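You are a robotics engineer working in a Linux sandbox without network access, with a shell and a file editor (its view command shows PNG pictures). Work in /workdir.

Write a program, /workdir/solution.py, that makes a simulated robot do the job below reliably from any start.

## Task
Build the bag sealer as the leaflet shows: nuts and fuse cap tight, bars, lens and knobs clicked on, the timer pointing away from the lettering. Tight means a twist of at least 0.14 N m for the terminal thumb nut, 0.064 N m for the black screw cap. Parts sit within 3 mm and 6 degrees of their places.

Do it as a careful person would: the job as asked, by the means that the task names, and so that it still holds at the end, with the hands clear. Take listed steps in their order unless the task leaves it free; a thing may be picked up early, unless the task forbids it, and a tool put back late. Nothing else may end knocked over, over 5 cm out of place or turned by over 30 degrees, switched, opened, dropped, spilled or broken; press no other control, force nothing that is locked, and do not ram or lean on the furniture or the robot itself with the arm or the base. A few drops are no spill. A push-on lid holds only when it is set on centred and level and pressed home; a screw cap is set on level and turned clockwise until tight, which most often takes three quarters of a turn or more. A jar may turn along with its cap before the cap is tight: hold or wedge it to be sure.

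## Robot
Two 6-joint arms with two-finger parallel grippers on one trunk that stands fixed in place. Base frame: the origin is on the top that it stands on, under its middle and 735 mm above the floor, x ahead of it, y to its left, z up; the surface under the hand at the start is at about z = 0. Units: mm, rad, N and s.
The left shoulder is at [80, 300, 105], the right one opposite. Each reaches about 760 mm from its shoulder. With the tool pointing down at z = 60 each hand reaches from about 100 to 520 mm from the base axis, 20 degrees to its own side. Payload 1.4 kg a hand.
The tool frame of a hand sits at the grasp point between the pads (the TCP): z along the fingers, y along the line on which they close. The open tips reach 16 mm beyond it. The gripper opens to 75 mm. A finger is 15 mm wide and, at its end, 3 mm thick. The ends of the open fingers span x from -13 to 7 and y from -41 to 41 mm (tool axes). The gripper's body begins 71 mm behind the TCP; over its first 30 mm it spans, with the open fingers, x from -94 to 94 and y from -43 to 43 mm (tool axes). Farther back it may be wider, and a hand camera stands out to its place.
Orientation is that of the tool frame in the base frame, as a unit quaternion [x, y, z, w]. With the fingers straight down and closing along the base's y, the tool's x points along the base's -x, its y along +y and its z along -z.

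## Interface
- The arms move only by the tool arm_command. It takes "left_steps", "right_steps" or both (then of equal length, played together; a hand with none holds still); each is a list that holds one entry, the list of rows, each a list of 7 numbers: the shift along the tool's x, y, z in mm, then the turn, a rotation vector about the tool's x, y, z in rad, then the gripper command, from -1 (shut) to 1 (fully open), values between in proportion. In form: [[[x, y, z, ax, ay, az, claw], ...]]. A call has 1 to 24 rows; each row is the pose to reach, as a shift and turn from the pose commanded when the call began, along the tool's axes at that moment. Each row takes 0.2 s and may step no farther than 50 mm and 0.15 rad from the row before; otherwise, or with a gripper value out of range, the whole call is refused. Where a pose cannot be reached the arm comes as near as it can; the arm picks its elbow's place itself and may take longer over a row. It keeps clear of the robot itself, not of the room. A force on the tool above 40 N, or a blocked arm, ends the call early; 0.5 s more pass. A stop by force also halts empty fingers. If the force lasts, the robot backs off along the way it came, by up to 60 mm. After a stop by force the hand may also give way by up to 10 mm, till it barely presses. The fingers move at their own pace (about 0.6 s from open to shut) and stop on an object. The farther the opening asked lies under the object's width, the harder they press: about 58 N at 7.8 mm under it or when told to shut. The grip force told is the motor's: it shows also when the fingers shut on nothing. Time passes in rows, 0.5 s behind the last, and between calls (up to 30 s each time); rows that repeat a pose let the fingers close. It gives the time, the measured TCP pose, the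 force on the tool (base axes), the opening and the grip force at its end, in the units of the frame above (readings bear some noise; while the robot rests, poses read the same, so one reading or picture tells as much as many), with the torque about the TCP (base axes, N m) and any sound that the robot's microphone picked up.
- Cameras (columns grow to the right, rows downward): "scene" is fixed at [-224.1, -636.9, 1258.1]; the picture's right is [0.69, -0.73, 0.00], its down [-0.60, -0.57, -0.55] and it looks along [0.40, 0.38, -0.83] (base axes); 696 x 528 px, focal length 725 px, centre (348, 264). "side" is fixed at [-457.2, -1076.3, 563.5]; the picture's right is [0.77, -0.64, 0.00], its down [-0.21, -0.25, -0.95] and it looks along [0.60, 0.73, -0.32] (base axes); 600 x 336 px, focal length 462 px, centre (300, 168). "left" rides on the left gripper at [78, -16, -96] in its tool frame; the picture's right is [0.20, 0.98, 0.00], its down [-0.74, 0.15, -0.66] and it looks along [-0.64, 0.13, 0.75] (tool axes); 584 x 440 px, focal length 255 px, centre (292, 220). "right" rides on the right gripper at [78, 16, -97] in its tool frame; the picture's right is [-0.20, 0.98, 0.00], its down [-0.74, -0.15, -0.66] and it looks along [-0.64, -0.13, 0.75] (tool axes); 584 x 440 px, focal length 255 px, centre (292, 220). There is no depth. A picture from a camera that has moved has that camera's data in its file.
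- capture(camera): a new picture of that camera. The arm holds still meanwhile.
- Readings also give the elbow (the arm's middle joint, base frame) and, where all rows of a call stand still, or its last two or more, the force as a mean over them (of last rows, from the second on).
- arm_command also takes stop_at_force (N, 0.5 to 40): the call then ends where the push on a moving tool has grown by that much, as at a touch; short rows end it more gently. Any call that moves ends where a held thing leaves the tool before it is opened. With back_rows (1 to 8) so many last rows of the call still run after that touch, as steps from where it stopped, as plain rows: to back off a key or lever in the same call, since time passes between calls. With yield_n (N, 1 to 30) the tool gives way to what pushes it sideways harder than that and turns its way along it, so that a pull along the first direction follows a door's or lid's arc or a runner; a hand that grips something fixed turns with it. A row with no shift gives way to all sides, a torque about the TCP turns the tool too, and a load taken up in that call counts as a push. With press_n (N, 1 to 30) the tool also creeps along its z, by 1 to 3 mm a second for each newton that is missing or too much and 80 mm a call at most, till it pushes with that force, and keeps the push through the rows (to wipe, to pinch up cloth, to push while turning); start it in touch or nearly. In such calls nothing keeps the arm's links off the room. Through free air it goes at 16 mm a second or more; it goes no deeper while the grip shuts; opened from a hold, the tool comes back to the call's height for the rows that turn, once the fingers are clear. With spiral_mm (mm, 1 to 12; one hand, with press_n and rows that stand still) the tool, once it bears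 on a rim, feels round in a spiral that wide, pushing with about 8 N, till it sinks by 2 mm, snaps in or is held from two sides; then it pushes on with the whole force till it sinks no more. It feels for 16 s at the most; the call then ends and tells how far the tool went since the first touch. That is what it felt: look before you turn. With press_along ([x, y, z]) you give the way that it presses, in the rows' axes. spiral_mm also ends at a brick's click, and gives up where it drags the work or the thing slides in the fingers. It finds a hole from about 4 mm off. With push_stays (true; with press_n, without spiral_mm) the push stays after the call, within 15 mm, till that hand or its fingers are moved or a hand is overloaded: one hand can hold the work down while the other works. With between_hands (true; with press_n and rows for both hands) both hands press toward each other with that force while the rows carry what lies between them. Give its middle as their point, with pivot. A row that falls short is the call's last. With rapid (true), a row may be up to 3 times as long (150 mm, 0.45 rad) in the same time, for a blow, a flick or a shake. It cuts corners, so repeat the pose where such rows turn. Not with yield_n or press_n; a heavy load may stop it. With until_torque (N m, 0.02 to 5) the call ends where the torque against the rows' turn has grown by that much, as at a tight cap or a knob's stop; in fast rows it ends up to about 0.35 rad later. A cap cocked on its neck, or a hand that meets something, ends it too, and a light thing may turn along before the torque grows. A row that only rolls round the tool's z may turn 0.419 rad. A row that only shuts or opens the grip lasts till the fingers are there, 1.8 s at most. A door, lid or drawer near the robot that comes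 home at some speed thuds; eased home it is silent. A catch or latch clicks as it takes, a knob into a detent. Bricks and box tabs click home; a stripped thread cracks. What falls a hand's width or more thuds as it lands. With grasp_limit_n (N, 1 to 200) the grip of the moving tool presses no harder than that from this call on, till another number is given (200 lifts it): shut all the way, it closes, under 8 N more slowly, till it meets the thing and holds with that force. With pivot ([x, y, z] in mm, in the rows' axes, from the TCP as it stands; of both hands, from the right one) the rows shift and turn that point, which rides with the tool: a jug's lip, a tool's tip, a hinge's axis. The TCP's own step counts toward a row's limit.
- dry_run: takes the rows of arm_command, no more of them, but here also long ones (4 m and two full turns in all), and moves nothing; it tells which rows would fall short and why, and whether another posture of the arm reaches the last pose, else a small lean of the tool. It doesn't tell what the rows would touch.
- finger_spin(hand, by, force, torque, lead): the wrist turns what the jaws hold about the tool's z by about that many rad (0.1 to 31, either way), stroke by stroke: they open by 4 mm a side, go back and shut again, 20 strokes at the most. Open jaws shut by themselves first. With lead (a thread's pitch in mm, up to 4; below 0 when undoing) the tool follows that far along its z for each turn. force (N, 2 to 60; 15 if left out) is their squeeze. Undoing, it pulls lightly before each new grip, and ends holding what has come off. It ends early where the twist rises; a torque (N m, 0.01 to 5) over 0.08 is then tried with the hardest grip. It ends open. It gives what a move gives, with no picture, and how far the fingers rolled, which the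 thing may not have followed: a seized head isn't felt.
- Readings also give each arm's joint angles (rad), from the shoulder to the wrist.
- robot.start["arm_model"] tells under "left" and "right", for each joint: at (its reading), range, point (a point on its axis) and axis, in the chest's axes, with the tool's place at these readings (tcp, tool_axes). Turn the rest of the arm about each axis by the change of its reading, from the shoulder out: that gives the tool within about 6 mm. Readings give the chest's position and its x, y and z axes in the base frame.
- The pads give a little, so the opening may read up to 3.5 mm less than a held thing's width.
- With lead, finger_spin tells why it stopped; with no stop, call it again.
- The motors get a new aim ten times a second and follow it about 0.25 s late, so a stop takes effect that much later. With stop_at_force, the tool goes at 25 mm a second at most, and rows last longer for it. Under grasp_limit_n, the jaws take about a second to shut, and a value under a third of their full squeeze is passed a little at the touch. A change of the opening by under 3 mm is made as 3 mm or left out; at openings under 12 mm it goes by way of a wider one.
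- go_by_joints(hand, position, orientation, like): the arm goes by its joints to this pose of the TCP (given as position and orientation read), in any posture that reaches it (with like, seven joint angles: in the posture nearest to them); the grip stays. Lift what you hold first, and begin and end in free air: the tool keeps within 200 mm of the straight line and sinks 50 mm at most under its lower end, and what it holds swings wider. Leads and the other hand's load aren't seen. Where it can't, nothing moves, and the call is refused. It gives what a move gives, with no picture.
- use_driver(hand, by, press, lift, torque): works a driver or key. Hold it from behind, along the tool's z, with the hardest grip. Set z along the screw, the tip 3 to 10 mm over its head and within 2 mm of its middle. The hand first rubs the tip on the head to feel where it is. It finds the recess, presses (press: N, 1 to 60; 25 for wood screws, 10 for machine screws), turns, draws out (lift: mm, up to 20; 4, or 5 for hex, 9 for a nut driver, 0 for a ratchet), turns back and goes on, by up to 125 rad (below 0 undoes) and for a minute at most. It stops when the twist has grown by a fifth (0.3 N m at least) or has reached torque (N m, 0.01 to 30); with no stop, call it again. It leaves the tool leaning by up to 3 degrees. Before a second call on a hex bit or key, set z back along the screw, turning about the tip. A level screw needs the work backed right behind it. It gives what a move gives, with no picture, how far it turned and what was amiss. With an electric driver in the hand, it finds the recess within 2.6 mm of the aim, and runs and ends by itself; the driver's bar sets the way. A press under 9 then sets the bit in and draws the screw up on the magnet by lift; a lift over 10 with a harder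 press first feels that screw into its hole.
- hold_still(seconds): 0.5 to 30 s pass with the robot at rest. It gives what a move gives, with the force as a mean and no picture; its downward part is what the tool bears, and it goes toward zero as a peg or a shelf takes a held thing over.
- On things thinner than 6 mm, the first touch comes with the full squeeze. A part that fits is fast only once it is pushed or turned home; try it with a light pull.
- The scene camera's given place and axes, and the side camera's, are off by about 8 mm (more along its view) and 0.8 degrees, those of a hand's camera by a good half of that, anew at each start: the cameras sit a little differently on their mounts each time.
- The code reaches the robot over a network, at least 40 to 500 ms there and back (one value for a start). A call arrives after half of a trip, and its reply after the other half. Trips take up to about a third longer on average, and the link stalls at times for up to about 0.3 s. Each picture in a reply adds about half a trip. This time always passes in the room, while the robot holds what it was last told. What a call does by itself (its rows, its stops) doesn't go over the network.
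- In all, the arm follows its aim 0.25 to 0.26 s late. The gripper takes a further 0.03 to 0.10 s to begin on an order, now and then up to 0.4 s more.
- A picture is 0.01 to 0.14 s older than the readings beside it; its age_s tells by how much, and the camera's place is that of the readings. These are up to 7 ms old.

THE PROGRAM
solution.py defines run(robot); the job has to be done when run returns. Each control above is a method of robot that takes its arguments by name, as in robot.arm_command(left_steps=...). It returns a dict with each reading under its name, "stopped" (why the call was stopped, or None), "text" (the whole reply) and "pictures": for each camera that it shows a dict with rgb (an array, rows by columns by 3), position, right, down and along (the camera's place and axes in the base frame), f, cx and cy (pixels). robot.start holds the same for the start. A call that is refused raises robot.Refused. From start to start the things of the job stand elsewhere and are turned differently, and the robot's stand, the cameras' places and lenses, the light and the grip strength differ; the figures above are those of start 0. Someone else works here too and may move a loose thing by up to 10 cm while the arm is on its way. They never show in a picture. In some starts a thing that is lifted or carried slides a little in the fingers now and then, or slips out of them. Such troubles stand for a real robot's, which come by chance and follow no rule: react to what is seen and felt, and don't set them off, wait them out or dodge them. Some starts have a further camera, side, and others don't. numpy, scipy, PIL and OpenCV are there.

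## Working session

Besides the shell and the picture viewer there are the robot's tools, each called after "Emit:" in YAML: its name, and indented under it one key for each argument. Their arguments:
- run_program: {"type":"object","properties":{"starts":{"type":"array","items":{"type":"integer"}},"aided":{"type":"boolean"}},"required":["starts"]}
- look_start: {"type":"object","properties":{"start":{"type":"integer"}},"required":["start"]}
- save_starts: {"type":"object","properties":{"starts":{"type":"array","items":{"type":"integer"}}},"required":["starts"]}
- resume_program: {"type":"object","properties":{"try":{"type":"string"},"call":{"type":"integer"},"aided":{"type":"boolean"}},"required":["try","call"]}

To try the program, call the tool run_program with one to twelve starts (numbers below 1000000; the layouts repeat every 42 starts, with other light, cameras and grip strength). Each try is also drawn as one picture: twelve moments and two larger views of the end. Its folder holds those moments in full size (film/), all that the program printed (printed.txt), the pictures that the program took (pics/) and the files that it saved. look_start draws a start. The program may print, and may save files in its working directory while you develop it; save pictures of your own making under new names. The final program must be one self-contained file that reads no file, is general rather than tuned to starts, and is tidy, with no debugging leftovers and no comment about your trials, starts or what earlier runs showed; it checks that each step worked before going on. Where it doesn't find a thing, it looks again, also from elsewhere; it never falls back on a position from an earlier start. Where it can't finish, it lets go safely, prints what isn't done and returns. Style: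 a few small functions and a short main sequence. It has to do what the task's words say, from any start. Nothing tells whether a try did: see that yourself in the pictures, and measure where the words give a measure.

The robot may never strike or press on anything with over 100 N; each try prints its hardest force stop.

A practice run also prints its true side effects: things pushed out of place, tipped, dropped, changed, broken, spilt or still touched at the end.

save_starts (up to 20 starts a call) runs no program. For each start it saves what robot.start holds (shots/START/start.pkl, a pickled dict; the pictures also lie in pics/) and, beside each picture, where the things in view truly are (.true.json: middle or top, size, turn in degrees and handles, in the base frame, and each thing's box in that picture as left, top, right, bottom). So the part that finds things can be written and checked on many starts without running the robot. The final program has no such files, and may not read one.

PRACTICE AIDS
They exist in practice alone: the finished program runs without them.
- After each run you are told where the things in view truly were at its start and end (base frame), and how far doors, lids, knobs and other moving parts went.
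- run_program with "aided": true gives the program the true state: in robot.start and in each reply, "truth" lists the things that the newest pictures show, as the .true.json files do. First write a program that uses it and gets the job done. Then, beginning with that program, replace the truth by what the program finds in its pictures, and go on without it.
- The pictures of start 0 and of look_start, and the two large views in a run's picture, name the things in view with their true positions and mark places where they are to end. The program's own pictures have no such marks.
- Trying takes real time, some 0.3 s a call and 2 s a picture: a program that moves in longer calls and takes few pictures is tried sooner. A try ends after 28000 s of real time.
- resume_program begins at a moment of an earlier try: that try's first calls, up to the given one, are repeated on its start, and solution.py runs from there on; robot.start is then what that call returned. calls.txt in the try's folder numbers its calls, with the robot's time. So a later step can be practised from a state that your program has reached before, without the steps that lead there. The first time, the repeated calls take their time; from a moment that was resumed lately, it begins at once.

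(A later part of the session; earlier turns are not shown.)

```bash
cd /workdir && cat src/c_see.py src/d_models.py
```

```text
# ---------------------------------------------------------------- colours

TABLE = np.array([130.0, 106.0, 80.0])
# darkest tone, lightest tone and tolerance, under a light that shows the table top as TABLE
TONES = np.array([
    [50, 40, 28, 200, 168, 130, 7],
    [22, 40, 42, 100, 172, 184, 9],
    [8, 8, 8, 80, 78, 76, 7],
    [25, 24, 22, 255, 252, 248, 16],
    [26, 17, 3, 245, 190, 65, 13],
    [65, 61, 55, 265, 255, 238, 8],
    [22, 28, 38, 100, 122, 150, 7],
    [65, 66, 65, 215, 220, 220, 7],
    [27, 18, 8, 210, 150, 88, 7],
    [60, 33, 15, 255, 172, 102, 12],
    [28, 13, 1, 240, 138, 28, 12],
    [22, 3, 2, 215, 62, 52, 12],
    [55, 50, 42, 245, 230, 204, 7]], np.float32)
WOOD, TEAL, BLACK, STEEL, BRASS, WHITE, BLUE, GREY, TAN, COPPER, ORANGE, RED, CREAM = range(len(TONES))


def mismatch(rgb, colour):
    """How far pixels are from a colour, in units of its tolerance."""
    tone = TONES[colour]
    span, rest = tone[..., 3:6] - tone[..., :3], rgb - tone[..., :3]
    share = np.clip((rest * span).sum(-1) / (span * span).sum(-1), 0, 1)
    return norm(rest - share[..., None] * span, axis=-1) / tone[..., 6] * 160 / (rgb.max(-1) + 40)


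def likeness(rgb, colour):
    return 1 / (1 + (mismatch(rgb, colour) / 1.6) ** 4)


def table_tone(rgb):
    """The colour of the wood in a picture, if it shows enough of it."""
    pixels = rgb[::4, ::4].reshape(-1, 3).astype(float)
    red, green, blue = np.log(pixels + 12).T
    wood = (abs(red - green - 0.24) < 0.14) & (abs(blue - green + 0.32) < 0.18)
    return [np.median(pixels[wood], 0)] if wood.mean() > 0.1 else []


# ---------------------------------------------------------------- fitting shapes to pictures

class View:
    """A picture, the pose of its camera, and the things that stand before the lens."""

    def __init__(self, picture, gain, T, near=()):
        self.rgb = cv2.GaussianBlur(picture["rgb"].astype(np.float32), (0, 0), 0.6) * gain.astype(np.float32)
        self.f, self.centre = picture["f"], np.array([picture["cx"], picture["cy"]]) - 0.5
        self.size = np.array(self.rgb.shape[1::-1]) * [1, 0.76]
        self.T, self.near = T, list(near)

    def pixels(self, points):
        """The pixels of points in the base frame, and whether the picture takes them in."""
        C = place(inv(self.T), points)
        uv = self.f * C[..., :2] / np.maximum(C[..., 2:], 5.0) + self.centre
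        return uv, (C[..., 2] > 20) & (uv > 3).all(-1) & (uv < self.size - 4).all(-1)

    def colours(self, uv):
        uv = uv.astype(np.float32)
        return cv2.remap(self.rgb, uv[..., 0], uv[..., 1], cv2.INTER_LINEAR, borderMode=cv2.BORDER_REPLICATE)

    def cast(self, things, points):
        """What the camera sees toward each point: how many mm beyond it, and in which colour."""
        eye = self.T[:3, 3]
        first, colour = np.full(len(points), np.inf), np.full(len(points), WOOD)
        for shape, T in things + [(shape, self.T @ U) for shape, U in self.near]:
            share, solid = shape.cast(place(inv(T), eye), place(inv(T), points))
            colour = np.where(share < first, shape.colours[solid], colour)
            first = np.minimum(first, share)
        return (first - 1) * norm(points - eye, axis=1), colour


def outline(view, shape, T, count):
    """Points on the edges that face the camera, but for those of broad faces seen at a graze, which act as mirrors."""
    eye = inv(T)[:3] @ view.T[:, 3]
    a, b = shape.points[shape.ends.T]
    facing = ((eye - a)[:, None] * shape.normals).sum(2) > 0
    edge = np.flatnonzero((facing[:, 0] != facing[:, 1]) | (facing.all(1) & shape.crease))
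    a, b = a[edge], b[edge]
    sight = (a + b) / 2 - eye
    length = view.f * norm(np.cross(b - a, sight), axis=1) / (sight * sight).sum(1)
    total = np.cumsum(length)
    spacing = max(1.5, total[-1] / count)
    marks = np.arange(spacing / 2, total[-1], spacing)
    k = np.searchsorted(total, marks)
    edge, points = edge[k], a[k] + (b - a)[k] * ((total[k] - marks) / length[k])[:, None]
    slant = (unit(eye - points)[:, None] * shape.normals[edge]).sum(2)
    shown = view.pixels(place(T, points))[1] & ~(shape.broad[edge] & (slant > 0) & (slant < 0.2)).any(1)
    return edge[shown], place(T, points[shown])


class Edges:
    """The visible edge points of a shape, and where across each the picture shows an edge of that kind."""

    def __init__(self, view, shape, T, others, reach, count):
        edge, points = outline(view, shape, T, count)
        sight = points - view.T[:3, 3]
        along = np.diff(shape.points[shape.ends[edge]], axis=1)[:, 0] @ T[:3, :3].T
        out = unit(np.cross(along, sight))
        out *= np.where((out * (shape.normals[edge].sum(1) @ T[:3, :3].T)).sum(1) < 0, -1, 1)[:, None]
        pixel = sight @ view.T[:3, 2:3] / view.f
        things = [(shape, T), *others]
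        clear = view.cast(things, points)[0] > -0.7
        beyond, behind = view.cast(things, points + 1.5 * pixel * out)
        keep = clear & (beyond > -8)
        self.edge, self.points, pixel, out = edge[keep], points[keep], pixel[keep], out[keep]
        self.offset = self.weight = np.zeros((0, 1))
        across = out @ view.T[:3, :2]
        self.slope = out / pixel / norm(across, axis=1, keepdims=True)
        if len(out):
            self.search(view, unit(across), shape.colours[shape.owner[self.edge]], behind[keep], reach)

    def search(self, view, across, inside, outside, reach):
        steps = np.arange(-reach - 2, reach + 2.1, 0.5)
        line = view.pixels(self.points)[0][:, None] + steps[:, None] * across[:, None]
        aside = (across[:, ::-1] * [1, -1])[:, None]
        rgb = sum(view.colours(line + k * aside) for k in (-0.8, 0, 0.8)) / 3
        change = norm(rgb[:, 2:] - rgb[:, :-2], axis=2)[:, 2:-2]
        before, here, after = change[:, :-2], change[:, 1:-1], change[:, 2:]
        offset = steps[4:-4] + 0.25 * (before - after) / np.minimum(before - 2 * here + after, -1e-6)
        strength = np.clip(here / (rgb[:, 4:-4].mean(2) + 25) / 0.12, 0, 1) ** 1.5 * ((here >= before) & (here > after))
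        mirror = (inside == STEEL) & (outside != STEEL)
        wrong = mismatch(rgb, np.where(mirror, outside, inside)[:, None])
        inner, outer = wrong[:, :-8], wrong[:, 8:]
        inner, outer = np.where(mirror[:, None], (outer, inner), (inner, outer))
        border = np.clip(1.6 * (outer - inner) / (outer + 1), 0, 1)
        crease = 0.5 / (1 + (np.maximum(inner, outer) / 2.5) ** 4)
        weight = strength * np.where((inside == outside)[:, None], crease, np.maximum(border, 0.2 * crease))
        best = np.argsort(-weight + 1e-3 * abs(steps[4:-4]), axis=1)[:, :8]
        self.offset, self.weight = np.take_along_axis(offset, best, 1), np.take_along_axis(weight, best, 1)

    def pull(self, shift, blur):
        """Where each point should lie, given its present shift in pixels, and how sure that is."""
        weight = self.weight * np.exp(-0.5 * (np.clip((self.offset - shift[:, None]) / blur, -9, 9)) ** 2)
        total = weight.sum(1)
        return (weight * self.offset).sum(1) / (total + 1e-12), total / (total + 0.2)


@dataclass
class Sight:
    """A shape in a picture. H tells how the numbers sought move it; it may also be off by slack."""
    view: View
    shape: Shape
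    T: np.ndarray
    others: list
    H: np.ndarray
    slack: np.ndarray


@dataclass
class Fit:
    """The step found and the share of edge points that bear it out: for all sights together, and for each."""
    step: np.ndarray
    support: float
    steps: np.ndarray = None
    supports: list = None
    T: np.ndarray = None


def align(sights, cov, count=500, blur=20.0, mean=None):
    """The step of the numbers sought that lays the shapes' edges on those of the pictures, from coarse to fine."""
    mean = np.zeros(len(cov)) if mean is None else mean
    steps, eye = np.zeros((len(sights), 6)), np.eye(6)
    blur = np.clip(max(image_doubt(s.shape, s.T, s.H @ cov @ s.H.T + s.slack, s.view) for s in sights), 1.0, blur)
    while True:
        poses = [moved(s.T, step) for s, step in zip(sights, steps)]
        edges = [Edges(s.view, s.shape, T, s.others, int(2.5 * blur) + 1, count) for s, T in zip(sights, poses)]
        slopes = [np.c_[e.slope @ s.T[:3, :3], np.cross(e.points - T[:3, 3], e.slope) @ s.T[:3, :3]]
                  for s, e, T in zip(sights, edges, poses)]
        start, last = steps.copy(), blur < 1.5
        for blur in np.geomspace(blur, max(0.8, blur / 2.5), 7):
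            terms, sure = [], []
            for s, e, J, step, base in zip(sights, edges, slopes, steps, start):
                target, weight = e.pull(J @ (step - base), blur)
                sure.append(weight)
                weighted = J.T * weight / max(1.0, blur) ** 2
                terms.append(np.linalg.solve(eye + weighted @ J @ s.slack, weighted @ np.c_[J, target + J @ base]))
            common = np.linalg.solve(np.eye(len(cov)) + cov @ sum(s.H.T @ t[:, :6] @ s.H for s, t in zip(sights, terms)),
                                     mean + cov @ sum(s.H.T @ t[:, 6] for s, t in zip(sights, terms)))
            steps = np.array([s.H @ common + s.slack @ (t[:, 6] - t[:, :6] @ s.H @ common) for s, t in zip(sights, terms)])
        if last:
            support = lambda weights: weights.sum() / (len(weights) + 5)
            return Fit(common, support(np.concatenate(sure)), steps, [support(weights) for weights in sure])


def fit(shape, T, cov, views, others=(), slack=(0, 0), count=500):
    """The pose near T at which the pictures show a shape; each camera may be off by slack (mm, degrees)."""
    found = align([Sight(view, shape, T, others, np.eye(6), doubt(*slack, inv(T) @ view.T)) for view in views], cov, count)
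    found.T = moved(T, found.step)
    return found


def image_doubt(shape, T, cov, view):
    """By about how many pixels a pose's doubt moves the shape in a picture."""
    points = shape.points[view.pixels(place(T, shape.points))[1]][::7]
    if not len(points):
        return 0.0
    values, vectors = np.linalg.eigh(cov)
    roots = (vectors * np.sqrt(np.abs(values))).T
    here = view.pixels(place(T, points))[0]
    shifts = np.array([view.pixels(place(moved(T, root), points))[0] - here for root in roots])
    return np.sqrt(np.median((shifts ** 2).sum((0, 2))) / 2)


# ---------------------------------------------------------------- the gripper and the things of the job

def fingers(gap, grow=0.0):
    """Two wedges, from sections: z, back x, offset of the pad, thickness."""
    sections = [(15.8 + grow, -4.5, 0, 2.6), (10.5, -9.7, 0, 3.9), (-8.5, -25.4, 0.65, 5.9), (-53, -68, 4.9, 20.1), (-61.5, -76, 5.15, 20.2)]
    shape = Shape([Solid([(x, side * (gap / 2 + y), z) for z, back, pad, thick in sections[k:k + 2]
                          for x, y in ((6 + grow, pad - grow), (6 + grow, pad + thick + grow),
                                       (back - grow, 0.77 * pad - grow), (back - grow, pad + 0.7 * thick + grow))], BLACK)
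                   for side in (-1, 1) for k in range(4)])
    z = shape.points[shape.ends, 2]
    shape.crease &= (abs(z[:, 0] - z[:, 1]) > 1) | (z.max(1) < -61)
    return shape


DECK = 62.0
SEAL, HINGE = at(68, 12, DECK), at(-150, 12, DECK + 30)
SPRING_PEG, HOLDER, LAMP, DIAL = at(-48, 12, DECK), at(-40, -37, DECK), at(12, -40, DECK), at(-98, -33, DECK)
SOCKET = at(-65, -80)


def body_shape():
    """The sealer's body: x runs from the hinge to the seal, and the lettering faces -y."""
    solids = [box((-175, 175), (-54.85, 54.85), (3.1, DECK), TEAL, 4.1),
              lathe([(4.7, 0), (4.7, 14.2), (3.6, 17.7)], STEEL, SPRING_PEG),
              rod(10.9, 0, 5.2, BLACK, HOLDER), rod(7, 5.2, 19.2, BLACK, HOLDER),
              lathe([(4.4, 0), (4.4, 6), (3, 8.8)], CREAM, LAMP),
              rod(6, 0, 1.8, STEEL, DIAL), lathe([(2.85, 1.8), (2.85, 10.2), (2, 12.6)], STEEL, DIAL, 12)]
    for k in range(8):
        half = 1.0 if k else 1.6
        solids.append(box((16.1, 20.8), (-half, half), (0, 0.3), WHITE, frame=DIAL @ turn(Z, 90 - k * 270 / 7)))
    cheek = [(13.7 * np.cos(a), 13.7 * np.sin(a)) for a in np.linspace(0, np.pi, 11)] + [(-13.7, -30), (13.7, -30)]
    saddle = [(0, -30), (0, -17.1), (9.8, -7.1), (16.9, -7.1), (16.9, -30)]
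    for half in (np.eye(4), turn(Z, 180)):
        seal, hinge = SEAL @ half, HINGE @ half
        solids += [box((-50, 50), (16.1, 26.5), (0, 1.4), STEEL, frame=seal),
                   box((65.55, 68.45), (-10.3, 10.3), (0, 6.4), STEEL, frame=seal),
                   rod(6.9, 0, 15.7, BRASS, seal @ at(82)), rod(2.3, 15.7, 32.2, BRASS, seal @ at(82)),
                   Solid(place(hinge, [(x, y, z) for x, z in cheek for y in (13.75, 19.55)]), TEAL),
                   Solid(place(hinge, [(x, y, z) for x, z in saddle for y in (-13.6, 13.6)]), TEAL)]
        for side in (-1, 1):
            solids += [box((55.8, 65.55), (7.75 * side, 10.3 * side), (0, 6.4), STEEL, frame=seal),
                       lathe([(2.05, 1.4), (2.05, 9.3), (1.2, 11.2)], STEEL, seal @ at(36 * side, 18.8), 12)]
    return Shape(solids)


def tray_outline(colour):
    """Only the outline of a tray, since its rim shows several lines close together."""
    shape = Shape([box((-105, 105), (-120, 120), (0, 10.3), colour, 1.2)])
    shape.crease[:] = False
    return shape


def tray_shape(colour):
    solids = [box((-104, 104), (-119, 119), (1, 6), colour)]
    for k in (-1, 1):
        solids += [box((-105, 105), (116 * k, 120 * k), (0, 10.3), colour), box((101 * k, 105 * k), (-120, 120), (0, 10.3), colour)]
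    if colour == BLUE:
        solids += [box((x - 3, x + 3), (17, 47), (6, 15), BLUE) for x in (-50, 50)]
        solids += [rod(radius, 6, top, BLUE, at(x, -75)) for x, radius, top in ((-60, 1.7, 11), (0, 1.7, 11), (60, 4, 18))]
    else:
        solids += [box((50, 70), (y - 2, y + 2), (6, 15), GREY) for y in (-9, 16)] + [rod(8, 6, 14, GREY, SOCKET)]
    return Shape(solids)


def hole(radius, z, colour, frame=np.eye(4)):
    """The mouth of a hole, as a flat spot on a face."""
    return lathe([(radius, z - 0.15), (radius, z + 0.15)], colour, frame, 14)


LEAFLET = Shape([box((0, 1.5), (-212, 212), (1, 300), WHITE, frame=turn(Y, 27.5))])
REST = Shape([box((15, 215), (-25, 25), (-26, -7), TAN)])
SIDES, ACROSS = (-1, 1), turn(X, 90)
SHAPES = {name: Shape(solids) for name, solids in {
    "insulator": [box((-64.9, 64.9), (-6.9, 6.9), (0.2, 15.9), WHITE)],
    "strip": [box((-75, 75), (-3.05, 3.05), (0.5, 1.1), STEEL), *(rod(7.7, 0.2, 3.6, COPPER, at(82 * k)) for k in SIDES),
              *(hole(3.65, 3.6, STEEL, at(82 * k)) for k in SIDES)],
    "nut": [rod(6, 0, 4.5, BRASS), rod(10.35, 4.5, 14, BRASS), hole(3.5, 14, BRASS)],
    "cover": [box((-54.1, 54.1), (-9.55, 9.55), (0.7, 19.6), TAN),
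              *(box((-54.1, 54.1), (9.55 * k, 15.2 * k), (0.3, 0.9), TAN) for k in SIDES)],
    "bar": [box((-50, 50), (-7.8, 7.8), (0, 8), STEEL), box((-12.7, 12.7), (-4.7, 4.7), (6.5, 30), BLACK, 1.5),
            *(hole(3, z, STEEL, at(36 * k)) for k in SIDES for z in (0, 8))],
    "spring": [rod(8.4, 0.5, 40.5, STEEL)],
    "fuse": [rod(2.9, 0, 6, STEEL), rod(2.85, 6, 26, CREAM), rod(2.9, 26, 32, STEEL)],
    "timer": [lathe([(13.85, 0), (13.85, 16.4), (12.45, 18)], CREAM), hole(4, 0, CREAM)],
    "lens": [lathe([(7.75, 0), (7.75, 10), (7.3, 12.5), (5.4, 15), (2, 16.4)], ORANGE), hole(5, 0, ORANGE)],
    "cap": [lathe([(11.55, 0.1), (11.55, 26.2), (10.75, 29.8)], BLACK)],
    "lever": [box((5, 289.8), (-12.7, 12.7), (-5.9, 10.5), TEAL, 1.2), rod(12.1, -12.6, 12.6, TEAL, ACROSS),
              box((-39, -9), (-12.65, 12.65), (-2.2, 16.5), STEEL, 1.2),
              lathe([(4.8, 10.5), (4.8, 19.6), (4, 22.5)], STEEL, at(262), 12)],
    "pin": [rod(8.7, 0, 17.9, RED), lathe([(2.7, 0), (2.7, -43.5), (1.4, -45.9)], STEEL, sides=12)],
    "knob": [rod(9, 0, 17, BLACK), lathe([(14, 17), (19.45, 21.3), (19.45, 29.8), (17.05, 34)], BLACK)]}.items()}
```

```bash
cd /workdir && cat src/e_cal.py src/f_arm.py
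```

```text
# ---------------------------------------------------------------- calibration of the arms on the things that stand still

FLAW_MEAN = np.r_[np.zeros(6), 0.006, 0.005, 0.014, 0, 0, -1, 0, -0.013, 0, np.zeros(6)]
FLAW_SIZE = np.r_[0.02, 0.01, 0.01, 0.035, 0.03, 0.04, [0.008] * 3, 5, 2.5, 1.2, 0.006, 0.006, 0.004, [0.7] * 3, [0.004] * 3]
PLAY = np.array([3.4, 1.2, 1.0, 1.2, 1.5, 2.3]) / 1000


def flaw_slopes(chain, q):
    """How joint offsets, sag and a displaced base or hand put the tool off its reading."""
    T, axes, points = chain.links(q)
    J = chain.jacobian(q)
    lever = (np.cross(Z, T[..., None, :3, 3] - points) * axes).sum(-1)[..., None, :] / 300
    return np.concatenate([J, (J * lever)[..., 1:4], adjoint(inv(T) @ at(*chain.points[0, :2])), 0 * J + np.eye(6)], -1)


# ---------------------------------------------------------------- one arm

# by how many mrad each motor trails: on its own, and more for each 300 mm at which its joint bears the wrist
FRICTION = np.array([[7.5, -3.85, 2, 8.4, 13, 13], [0, 21.1, 15.2, 34, 0, 0]])
SAG = np.array([[0, 1, -2.5, 0, 0, 0], [0, -3.5, 0, 0, 0, 0]])
STIFFNESS = np.array([80, 80, 80, 10, 10, 10]) * 1000
UP = np.array([0, -1.0, 0, 0, 0, 0])


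class Trouble(Exception):
    """A step did not work."""


class Arm:
    """An arm and its camera. Poses are true ones, except for read and aim, which are those of the motors."""

    def __init__(self, robot, side):
        self.robot, self.side, self.flaws = robot, side, FLAW_MEAN
        self.chain = Chain(robot.start["arm_model"][side], np.array(robot.start["chest position"]))
        self.claw, self.extra, self.sounds, self.refused = 1.0, np.zeros((2, 2, 6)), "", []
        self.note(robot.start)
        self.aim = self.read
        self.given = self.mount = inv(self.read) @ camera_pose(robot.start["pictures"][side])
        self.gain, self.offset = np.ones(3), np.eye(4)
        self.other = self.load = self.grip = self.source = self.hold = self.taken = None

    def note(self, reply):
        side = self.side
        self.q = np.array(reply[side + "_joint angles"])[JOINTS]
        self.read = pose(reply[side + "_position"], Rotation.from_quat(reply[side + "_orientation"]).as_rotvec())
        self.gap, self.reply = reply[side + "_finger_gap"], reply
        self.sounds += str(reply.get("heard", ""))
        heard(self)

    def flaw(self, q):
        return moved(np.eye(4), flaw_slopes(self.chain, q) @ self.flaws)

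    @property
    def lag(self):
        return np.linalg.lstsq(self.chain.jacobian(self.q), twist(inv(self.read) @ self.aim), rcond=None)[0]

    @property
    def geared(self):
        """The reading, less the play of the gears toward the side that each motor pulls to."""
        return moved(self.read, -self.chain.jacobian(self.q) @ (PLAY * np.tanh(self.lag / 0.004)))

    @property
    def tool(self):
        return self.offset @ self.geared @ self.flaw(self.q)

    @property
    def held(self):
        return self.tool @ self.hold

    @property
    def holds(self):
        return abs(self.gap - self.grip.width + 1) < 2.8

    @property
    def clicked(self):
        return max(self.sounds.rfind("snap"), self.sounds.rfind("click")) > self.sounds.rfind("pop")

    def solve(self, poses):
        """The joint readings that truly bring the tool to these poses, and the room that the joints have left."""
        q, room = self.chain.solve(poses)
        for _ in range(2):
            q, room = self.chain.solve(inv(self.offset) @ poses @ inv(self.flaw(q)))
        return q, room

    def joints(self, tool):
        return self.solve(tool)[0][0]

    def forward(self, q):
        return self.offset @ self.chain.forward(q) @ self.flaw(q)

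    def lead(self, q, way):
        """How far ahead the motors must aim for the joints to move this way against their friction."""
        _, axes, points = self.chain.links(q)
        lever = abs((np.cross(Z, points[..., 4:5, :] - points) * axes).sum(-1)) / 300
        return (way * np.maximum(FRICTION[0] + FRICTION[1] * lever, 7.5) + abs(way) * (SAG[0] + SAG[1] * lever)) / 1000

    def send(self, aims, **options):
        """Plays the aims as rows."""
        for first in range(0, len(aims), 24):
            rows = [[*map(float, twist(inv(self.aim) @ aim)), self.claw] for aim in aims[first:first + 24]]
            self.note(self.robot.arm_command(**{self.side + "_steps": [rows]}, **options))
            self.aim = aims[first:first + 24][-1]
            if self.reply["stopped"] or "out of reach" in self.reply["text"]:
                short, self.aim, why = twist(inv(self.read) @ self.aim), self.read, self.reply["stopped"]
                self.anchor()
                if why or norm(short[:3]) > 25 or norm(short[3:]) > 0.2:
                    raise Trouble(f"the {self.side} arm was stopped: {why or 'out of reach'}")

    def reaches(self, tool, gap):
        """Asks the robot whether the hand can come to a pose, and a little nearer to the arms' feet, without meeting it."""
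        spare = at(*4 * unit((self.chain.points[0] * [1, np.sign(self.chain.points[0, 1] * tool[1, 3]), 0] - tool[:3, 3])))
        path = [*np.linspace(self.q, self.raised(tool, 40), 8)[1:], self.joints(tool), self.joints(spare @ tool)]
        rows = [[*map(float, twist(inv(self.aim) @ T)), min(1.0, 2 * gap / 75 - 1)] for T in self.chain.forward(np.array(path))]
        text = self.robot.dry_run(**{self.side + "_steps": [rows]})["text"]
        if f"{len(rows)} (" in text:
            self.refused.append(tool)
            log('    refused',text[:110])
        return f"{len(rows)} (" not in text

    def play(self, path, **options):
        """Aims at these joint angles in turn, with rows put in between where a step is too long for one."""
        rows = [self.chain.solve(self.aim)[0][0]]
        for goal in path:
            step = twist(inv(self.chain.forward(rows[-1])) @ self.chain.forward(goal))
            rows += list(np.linspace(rows[-1], goal, int(max(norm(step[:3]) / 40, norm(step[3:]) / 0.145)) + 2)[1:])
        self.send(self.chain.forward(np.array(rows[1:])), **options)

    def follow(self, path, pace=30.0):
        """Goes through the joint angles of a path, easing in and out, at pace mm a row at most."""
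        for goal in path:
            start = self.chain.solve(self.aim)[0][0]
            between = self.chain.forward(np.linspace(start, goal, 21))
            steps = np.array([twist(inv(a) @ b) for a, b in zip(between, between[1:])])
            rows = int(25 * max(norm(steps[:, :3], axis=1).max() / pace, norm(steps[:, 3:], axis=1).max() / 0.14)) + 1
            share = np.arange(1, rows + 1) / rows
            share -= 0.22 * np.sin(2 * np.pi * share) / (2 * np.pi)
            self.play(start + np.outer(share, goal - start))

    def trace(self, path):
        """Runs through joint angles that lie close together, leading each joint past its friction."""
        self.play(path + self.lead(path, np.tanh(np.gradient(path, axis=0) / 0.003)))

    def open(self, gap):
        self.claw = min(1.0, 2 * gap / 75 - 1)
        self.send([self.aim])

    def shut(self, force):
        self.claw = -1.0
        self.send([self.aim], grasp_limit_n=force)

    def raised(self, tool, height):
        """The joint angles that lift a pose: straight up where the arm can, else by the shoulder."""
        q, room = self.solve(np.array([at(0, 0, height) @ tool, tool]))
        return q[0] if room[0] > 0.06 else self.swung(tool, height)

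    def swung(self, tool, height):
        return self.joints(tool) + UP * height / norm(tool[:2, 3] - self.chain.points[0, :2])

    def creep(self, goal, pace=5.0):
        """Goes a short way to these joint angles, leading each joint past its friction."""
        change = goal - self.chain.solve(self.geared)[0][0]
        change *= abs(change) > 0.002
        rows = int(max(norm(self.chain.jacobian(self.q)[:3] @ change) / pace, abs(change).max() / 0.05)) + 1
        start = self.chain.solve(self.read)[0][0]
        ramp = start + np.outer(np.r_[1:rows + 1, rows] / rows, change)
        self.play(np.vstack([ramp + self.lead(ramp, np.sign(change)), start + change]))
        crept(self,start,change)

    def strain(self, force, torque=(0, 0, 0)):
        """How far beyond their places the motors must aim for the fingertips to exert a force and a torque."""
        force, torque = np.array([force, torque]) @ self.tool[:3, :3]
        return self.chain.jacobian(self.q).T @ np.r_[force, torque + np.cross(8 * Z, force)] / STIFFNESS

    def bear(self, strains):
        self.play(self.chain.solve(self.read)[0] + strains)

    def press(self, force):
        strain = self.strain(force)
        self.bear(np.array([(self.lag + strain) / 2, strain, strain, strain]))

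    def relax(self):
        for share in (0.5, 0, 0):
            self.bear(np.array([share * self.lag] * 2))

    def anchor(self):
        """Makes sure that the motors aim where they are thought to, which a stop or a press leaves in doubt."""
        with contextlib.suppress(self.robot.Refused):
            self.note(self.robot.go_by_joints(hand=self.side, position=self.aim[:3, 3].tolist(),
                                              orientation=Rotation.from_matrix(self.aim[:3, :3]).as_quat().tolist()))

    def settle(self, goal, points, tolerance, frame=np.eye(4)):
        """Brings points that ride with the tool to where they are at the goal: roughly, then with the wrist across the frame's z."""
        self.extra[0] = 0
        for _ in range(10):
            tool, J = self.tool, self.chain.jacobian(self.q)
            miss, error = (place(goal, points) - place(tool, points)) @ frame[:3, :3], twist(inv(tool) @ goal)
            across = norm(miss[:, :2], axis=1).max()
            if across > 3.5 or abs(miss[:, 2]).max() > 2.2 or norm(error[3:]) > 0.035:
                change = np.linalg.lstsq(J, error, rcond=None)[0]
                self.nudge(change * (abs(change) > 0.003))
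            elif across > tolerance:
                moves = (J[:3, 3:].T[:, None] + np.cross(J[3:, 3:].T[:, None], points)) @ tool[:3, :3].T @ frame[:3, :2]
                change = np.linalg.lstsq(np.vstack([moves.reshape(3, -1).T, np.diag([10, 10, 20])]),
                                         np.r_[miss[:, :2].ravel(), 0, 0, 0], rcond=None)[0]
                self.nudge(np.r_[0, 0, 0, change * (abs(change) > 0.0008)])
            else:
                break
        log('    settled',_,'%.1f'%across,miss[:,2],'extra',(self.extra*1000).reshape(4,6).round().astype(int).tolist() if _>7 else '')

    def nudge(self, change):
        """Turns the joints a little: by leading them past their friction, or for the least steps by a short kick."""
        J, before, way, lag = self.chain.jacobian(self.q), self.geared, np.sign(change), self.lag
        small = abs(change) < 0.006
        kind = small.astype(int), (change > 0).astype(int), range(6)
        lead = self.lead(self.q, way) * (1 + small) + way * self.extra[kind]
        rest = np.where((change == 0) & (abs(lag) < 0.005), lag, change)
        self.bear(np.array([rest + lead + 1.5 * small * change, *[rest + ~small * lead] * 2, rest, rest]))
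        short = way * (change - np.linalg.lstsq(J, twist(inv(before) @ self.geared), rcond=None)[0])
        self.extra[kind] += np.clip(np.where(small, 1.2, 0.5) * short, -0.004, 0.004)

    def look(self):
        picture = self.robot.capture(camera=self.side)["pictures"][self.side]
        view = View(picture, self.gain, self.tool @ self.mount, [(fingers(self.gap, 0.7), inv(self.mount))])
        view.arm, view.read, view.slopes = self, self.geared, flaw_slopes(self.chain, self.q)
        return view


def camera_pose(picture):
    axes = np.transpose([picture[name] for name in ("right", "down", "along")])
    return pose(picture["position"], Rotation.from_matrix(axes).as_rotvec())
```

```bash
cd /workdir && cat src/g_plan.py
```

```text
# ---------------------------------------------------------------- the parts, how each may be held, and where it goes

class Thing:
    def __init__(self, name, shape, T=None, outline=None):
        self.name, self.shape, self.T, self.outline = name, shape, T, outline or shape


@dataclass
class Grip:
    """A point of a part between the pads, the hand's pose on the part, and the part's width there."""
    contact: np.ndarray
    tool: np.ndarray
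    width: float
    cost: float
    final: bool


RESTS = {"insulator": (0, 90), "strip": (0,), "bar": (0, 98), "spring": (0, 90), "fuse": (0, 90), "lever": (0,), "pin": (90,), "knob": (0, 120, 180)}
RIMS = {"cap": 9.5, "lens": 6.4, "timer": 7}
TILTS = np.arange(-180, 180, 7.5)
TO_CAMERA = unit(np.array([78, 0, -105]))


class Part(Thing):
    """
    seat: its place on its base. depth: how far above that it first meets the base. stop: how far above it the
    sliding ends. turns: its symmetry about z. holds: (x, z, width) of the places to grip it by; those with a
    turn of the hand added serve only to lay it down anew. push: the most force that it takes to get it home.
    twist: the torque that makes it tight. thread: the least number of turns that this takes.
    """

    def __init__(self, name, base, seat, depth, stop, turns, holds, squeeze, push=0, twist=0.0, thread=0):
        super().__init__(name, SHAPES[name], outline=Shape(SHAPES[name].solids[:1]) if name == "pin" else None)
        self.base, self.seat, self.depth, self.stop = base, seat, depth, stop
        self.squeeze, self.push, self.clicks, self.twist, self.thread = squeeze, push, push > 20, twist, thread
        self.points = self.shape.sample(5)
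        self.middle = (self.shape.points.min(0) + self.shape.points.max(0)) / 2
        self.tip, self.loose = self.shape.points[:, 2].min(), stop * bool(twist)
        self.round = np.ptp(self.shape.points[:, 0]) < 90
        self.symmetries = turn(Z, np.arange(turns) * 360 / turns)
        self.rests = RESTS.get(name, (0, 90, 180))
        self.perches = {"lever": (13, 0), "strip": (9, 0)}.get(name, (0,))
        self.steady, self.done, self.sure = False, False, 0.33 if name == "fuse" else 0.45
        self.hinged, self.sharp = name == "lever", 0.25 if name == "spring" else 1.0
        self.grips, self.dislike, self.missed = [], np.zeros((2, 1)), []
        spins = [0] if turns > 1 else range(0, 360, 15 if self.round else 180)
        for (x, z, width, *spare), spin, inset in itertools.product(holds, spins, (7, 11, 13)):
            tools = at(x, 0, z) @ turn(Z, spin) @ (*spare, np.eye(4))[0] @ turn(Y, TILTS + 180) @ at(1, 0, -inset)
            blind = (abs(tools[:, 2, :3] @ TO_CAMERA) < 0.45) * (name in RIMS)
            costs = 0.06 * abs(x - holds[0][0]) + 0.3 * (inset > 7) + 1.2 * (inset > 11) + 1.25 * len(spare) + 8 * blind
            self.grips += [Grip(np.array([x, 0, z]), tool, width, cost, not spare) for tool, cost in zip(tools, costs)]

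    @property
    def goal(self):
        return self.base.T @ self.seat

    def shun(self, arm, tried):
        """Makes an arm and a grip that have been tried, and the grips like it, less welcome."""
        self.dislike[int(arm.side == "right")] += 0.5
        for grip in self.grips:
            grip.cost += 2.5 * (angle(grip.tool[:3, 2], tried.tool[:3, 2]) < 10)

    def forget(self):
        """Gives up the pose, and makes its spot less believable."""
        self.missed.append(place(self.T, self.middle))
        self.T = None

    def ends(self, z):
        """The points at this height that have to be in place: one for a round part, else two."""
        return np.array([(0, 0, z)] if self.round else [(k * (30 if self.hinged else 60), 0, z) for k in SIDES])


def parts(body):
    """The parts in the leaflet's order."""
    along = lambda z, width, *xs: [(x, z, width) for x in xs]
    lever = Part("lever", body, HINGE @ turn(Y, -9.5), 25, 16, 1, along(3.5, 25.4, 60, 40, 85), 58)
    return [Part("insulator", body, SEAL, 6.4, 0, 2, along(10.5, 14, 0, -22, 22), 45),
            Part("strip", body, SEAL @ at(0, 0, 15.7), 16.5, 8, 2, along(0.8, 6, 0, -25, 25), 15),
            *(Part("nut", body, SEAL @ at(82 * k, 0, 19.3), 12.9, 6, 24, [(0, 10, 20.7)], 50, twist=0.14, thread=6) for k in SIDES),
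            Part("cover", body, SEAL, 16.8, 0, 2, along(13.5, 19, 0, -20, 20), 15),
            *(Part("bar", body, SEAL @ at(0, 18.8 * k, 1.4), 9.8, 5, 2, [(0, 25, 9.4), (0, 23, 25.4, turn(Z, 90))], 58, 38) for k in (1, -1)),
            Part("spring", body, SPRING_PEG, 17.7, 0, 24, [(0, 31, 17)], 15),
            Part("fuse", body, HOLDER, 19.2, 4, 24, [(0, 27, 6)], 15),
            Part("timer", body, DIAL @ at(0, 0, 1.8), 10.8, 5, 1, [(0, 11, 28)], 58, 38),
            Part("lens", body, LAMP, 8.8, 3.5, 24, [(0, 7.5, 15.5)], 40, 38),
            Part("cap", body, HOLDER @ at(0, 0, 5.2), 27, 6, 24, [(0, 20, 23), (0, 15, 29.7, ACROSS)], 35, twist=0.064, thread=2),
            lever,
            Part("pin", body, HINGE @ at(0, -19.6) @ ACROSS, 45.3, 0, 24, [(0, 11, 17.4), (0, -12, 5.4, turn(Z, 0))], 58, 10),
            Part("knob", lever, at(262, 0, 10.5), 12, 6, 24, [(0, 26, 39)], 58, 38)]


# ---------------------------------------------------------------- free room

BULK = Shape([*(box((-94, 94), (y, y + 21.5), (-101, -71), BLACK) for y in (-43, 0, 21.5)), box((-94, 100), (-55, 55), (-130, -101), BLACK),
              lathe([(30, -225), (62, -190), (62, -145)], BLACK, at(-44), 8)]).sample(14)
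HAND = KDTree(np.vstack([BULK[(BULK[:, 0] < 10) & (abs(BULK[:, 1]) < 44)], fingers(40).sample(14), [(78, 16, -96), (78, -16, -96)]]))


@functools.cache
def finger_points(gap):
    return fingers(gap).sample(3.5)


class Ground:
    """The heights of the things on the table, in cells of 1 mm."""
    corner, size = np.array([-150, -750]), np.array([950, 1550])

    def __init__(self, things):
        self.grown = {0: np.zeros(self.size, np.float32)}
        for thing in things:
            for solid in thing.shape.solids:
                ends = place(thing.T, solid.points)[:, :2] - self.corner
                (x0, y0), (x1, y1) = np.clip([ends.min(0) - 1, ends.max(0) + 2], 0, self.size).astype(int)
                a, b, c, d = np.float32(solid.planes @ inv(thing.T) @ at(*self.corner)).T[..., None, None]
                x, y = np.ogrid[x0:x1, y0:y1]
                level = -(a * np.float32(x) + b * np.float32(y) + d) / np.where(abs(c) < 1e-4, 1e-4, c)
                upper = c.ravel() > -1e-4
                top, cells = level[upper].min(0), self.grown[0][x0:x1, y0:y1]
                np.maximum(cells, np.where(top >= level[~upper].max(0), top, 0), out=cells)

    def heights(self, points, margin):
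        """The height of all that lies within the margin of each point."""
        if margin not in self.grown:
            self.grown[margin] = cv2.dilate(self.grown[0], np.ones((2 * margin + 1,) * 2, np.uint8))
        cells = np.clip(points[..., :2] - self.corner + 0.5, 0, self.size - 1).astype(int)
        return self.grown[margin][cells[..., 0], cells[..., 1]]

    def gap(self, points, margin):
        return (points[..., 2] - self.heights(points, margin)).min(-1)

    def drop(self, part, T):
        """The pose moved straight down or up till the part just touches what is under it."""
        return at(0, 0, -self.gap(place(T, part.points), 0)) @ T

    def clearance(self, tools, gap, margin, load=np.zeros((0, 3))):
        """By how much the hand and its load keep the margin at each of the poses."""
        points, bulk = np.vstack([finger_points(round(gap)), load]), max(margin, 7)
        return np.minimum(self.gap(place(tools, points), margin) - margin, self.gap(place(tools, BULK), bulk) - bulk)

    def opening(self, tool, width):
        """The widest useful opening of the fingers round something this wide."""
        return next((width + extra for extra in (16, 12, 9) if self.clearance(tool, width + extra, 2) > -1), width + 6)


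# ---------------------------------------------------------------- choosing grips and ways

PARKED, ASIDE = (25, 300, 175, 9, 0), (65, 260, 175, 7, 0)


def posture(arm, outward, radius, height, pitch, roll):
    """Joint angles for a hand that is swung outward from straight ahead, mirrored for the right arm."""
    k = 1 if arm.side == "left" else -1
    T = at(*arm.chain.points[0, :2]) @ turn(Z, outward * k) @ at(radius, 0, height) @ turn(Y, -pitch) @ turn(Z, roll * k) @ DOWN
    return arm.chain.solve(T)[0][0]


def crowding(arm, q, tools):
    """A cost that rises steeply as the hand comes near the foot or the upper arm of an arm in this posture."""
    foot, shoulder, elbow = arm.chain.links(q)[2].swapaxes(0, 1)[:3]
    points = np.stack([foot - 35 * Z, foot, *np.linspace(shoulder, elbow, 8)], 1)
    distances = HAND.query(place(inv(tools), points), distance_upper_bound=150)[0]
    return np.minimum(([82, 82] + [72] * 8) / distances, 2).max(1) ** 8


def effort(arm, tools, ground, width, push=0):
    """How awkward each pose is for a hand that opens round something this wide, and pushes down; endless where it cannot."""
    lean = np.degrees(np.arccos(np.clip(-tools[..., 2, 2], -1, 1)))
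    cost = (lean / 30) ** 2 + (tools[..., 2, 1] / 0.25) ** 2
    good = (lean < 62) & (abs(tools[..., 2, 1]) < 0.6)
    for refused in arm.refused:
        good &= norm((tools - refused) * [1, 1, 1, 0.015], axis=(-2, -1)) > 0.22
    if good.any():
        q, room = arm.chain.solve(tools[good] @ inv(arm.flaw(arm.chain.zero)))
        if push:
            strain = -push * (tools[good][:, 2:3, :3] @ arm.chain.jacobian(q)[:, :3])[:, 0] / STIFFNESS
            room = np.minimum(room, arm.chain.solve(arm.chain.forward(q + strain))[1] + 0.06)
            cost[good] += (norm(strain[:, 3:], axis=1) / 0.2) ** 4
        cost[good] += (0.25 / np.maximum(room, 0.01)) ** 2
        good[good] = room > 0.09
    if good.any():
        cost[good] += crowding(arm, q[room > 0.09], tools[good]) + crowding(arm.other, posture(arm.other, *ASIDE)[None], tools[good])
        tight = np.minimum(ground.clearance(tools[good], width, 1), ground.clearance(tools[good], width + 6, 1))
        cost[good] += 1.5 * (ground.clearance(tools[good], width + 12, 3) < -1) + 0.7 * (tight < 1.5) + (tight < 0) * (8 - 4 * tight)
        good[good] = tight > -3
    return np.where(good, cost, np.inf)


def options(arms, part, ground, *places):
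    """For each arm and grip: which of the part's symmetric poses suits best at all of the places (pose, push), and its cost."""
    tools = part.symmetries @ np.array([grip.tool for grip in part.grips])[:, None]
    widths, cost = np.array([grip.width for grip in part.grips]), np.zeros((2, *tools.shape[:2]))
    for (k, arm), (T, push), width in itertools.product(enumerate(arms), places, set(widths)):
        cost[k, widths == width] += effort(arm, T @ tools[widths == width], ground, width, push) / len(places)
    return places[0][0] @ part.symmetries[cost.argmin(2)], cost.min(2) + [grip.cost for grip in part.grips] + part.dislike


def resting_places(cell, part, ground):
    """Poses in which a part may be laid down for a new grip, on free and level spots all over the table."""
    tilts = [tilt for tilt in part.rests if tilt < 100 and (part.name, tilt) != ("fuse", 0)]
    yaws = lambda tilt: range(0, 360, 30) if tilt or len(part.symmetries) == 1 else range(0, 180, 180 if part.round else 30)
    ways = [turn(Z, yaw) @ turn(X, tilt) @ pose(-part.middle) for tilt in tilts for yaw in yaws(tilt)]
    shifts = np.array(sorted(itertools.product(range(-48, 49, 12), range(-72, 73, 24), [0]), key=norm))
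    for way, x, y in itertools.product(ways, (190, 290, 390), (-330, -160, 0, 160, 330)):
        spots, points = shifts + [x, y, 0], place(way, part.points)
        under, level = spots[:, None] + points * [1.3, 1.3, 0], cell.level(spots)
        free = (cell.level(under) == level[:, None]).all(1) & (ground.heights(under, 10).max(1) < level + 2)
        free &= ((level < DECK) | (way[2, 2] > 0.9)) & (norm(abs(spots) - cell.arms[0].chain.points[0], axis=1) > 175)
        for k in np.flatnonzero(free)[:1]:
            yield at(*spots[k, :2], level[k] - points[:, 2].min()) @ way


def plan(cell, part):
    """The first move on the cheapest way to the seat: arm, grip, the part's pose as taken and as put, and whether that is the seat."""
    ground = cell.ground(part)
    starts, taking = options(cell.arms, part, ground, (part.T, 0))
    home = (part.goal, 28) if part.clicks else (part.goal @ at(0, 0, part.stop), 0)
    ends, seating = options(cell.arms, part, ground, home, (part.goal @ at(0, 0, part.depth + 3), 0))
    onward = seating = seating + np.where([grip.final for grip in part.grips], 0, np.inf)
    spots = [options(cell.arms, part, ground, (T, 0)) for T in resting_places(cell, part, ground)] if (taking + seating).min() > taking.min() + 6 else []
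    if spots:
        poses, costs = map(np.array, zip(*spots))
        slants = np.arange(-5, 6) if part.name == "bar" else np.arange(-3, 4)
        putting = np.array([np.roll(costs.reshape(len(spots), 2, -1, len(TILTS)), -k, 3).reshape(costs.shape) + 3.4 * abs(k / slants[-1]) ** 3 for k in slants])
        for _ in range(3):
            via = putting + 4 + (costs + onward).min((1, 2))[:, None, None]
            onward = np.minimum(seating, via.min((0, 1)))
    k, g = np.unravel_index((taking + onward).argmin(), taking.shape)
    log('plan',part.name,cell.arms[k].side,'take %.1f on %.1f direct %.1f'%(taking[k,g],onward[k,g],(taking+seating).min()),'spots',len(spots),'contact',part.grips[g].contact,'tilt',TILTS[g%len(TILTS)],'inset %.0f'%(inv(part.grips[g].tool)@np.r_[part.grips[g].contact,1])[2])
    if not np.isfinite(taking + onward)[k, g]:
        raise Trouble(f"no hand can get the {part.name} to its place")
    arm, grip = cell.arms[k], part.grips[g]
    if seating[k, g] <= onward[k, g]:
        return arm, grip, starts[k, g], part.goal @ inv(home[0]) @ ends[k, g], True
    choices = []
    for slant, spot in np.transpose(np.unravel_index(via[:, :, k, g].argsort(None)[:12], via.shape[:2])):
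        other = g - g % len(TILTS) + (g + slants[slant]) % len(TILTS)
        T = poses[spot, k, other] @ part.grips[other].tool @ inv(grip.tool)
        T = pose((poses[spot, k, other] - landed(cell, part, T))[:3, 3] * [1, 1, 0]) @ T
        choices.append((via[slant, spot, k, g] + effort(arm, T @ grip.tool[None], ground, grip.width)[0], T))
    return arm, grip, starts[k, g], min(choices, key=lambda choice: choice[0])[1], False


def checked_plan(cell, part):
    """The best move whose poses the robot says that it can reach."""
    for _ in range(80):
        arm, grip, start, end, final = chosen = plan(cell, part)
        for T in (start, end, end @ at(0, 0, part.depth + 3))[:2 + final]:
            cell.make_way(arm, T @ grip.tool)
            if not arm.reaches(T @ grip.tool, grip.width + 12):
                break
        else:
            return chosen
    raise Trouble(f"no hand can reach the {part.name}")


def best_stroke(cell, part):
    """The arm, and the longest clockwise run of its hand's poses round a part that is to be screwed down."""
    ground, runs = cell.ground(part), []
    for arm, grip in itertools.product(cell.arms, part.grips[:2 * len(TILTS)]):
        tools = part.goal @ at(0, 0, 3) @ turn(Z, -np.arange(0, 720, 7.5)) @ grip.tool
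        cost = np.tile(effort(arm, tools[:48], ground, grip.width + 6), 2)
        for good, run in itertools.groupby(range(96), key=lambda k: cost[k] < 6):
            run = list(run)[:24]
            if good:
                runs.append((len(run) - 3 * (cost[run].mean() + 5 * grip.cost), arm, grip, tools[run]))
    if not runs or len(max(runs, key=lambda run: run[0])[3]) < 4:
        raise Trouble(f"no hand can turn the {part.name}")
    return max(runs, key=lambda run: run[0])[1:]
```

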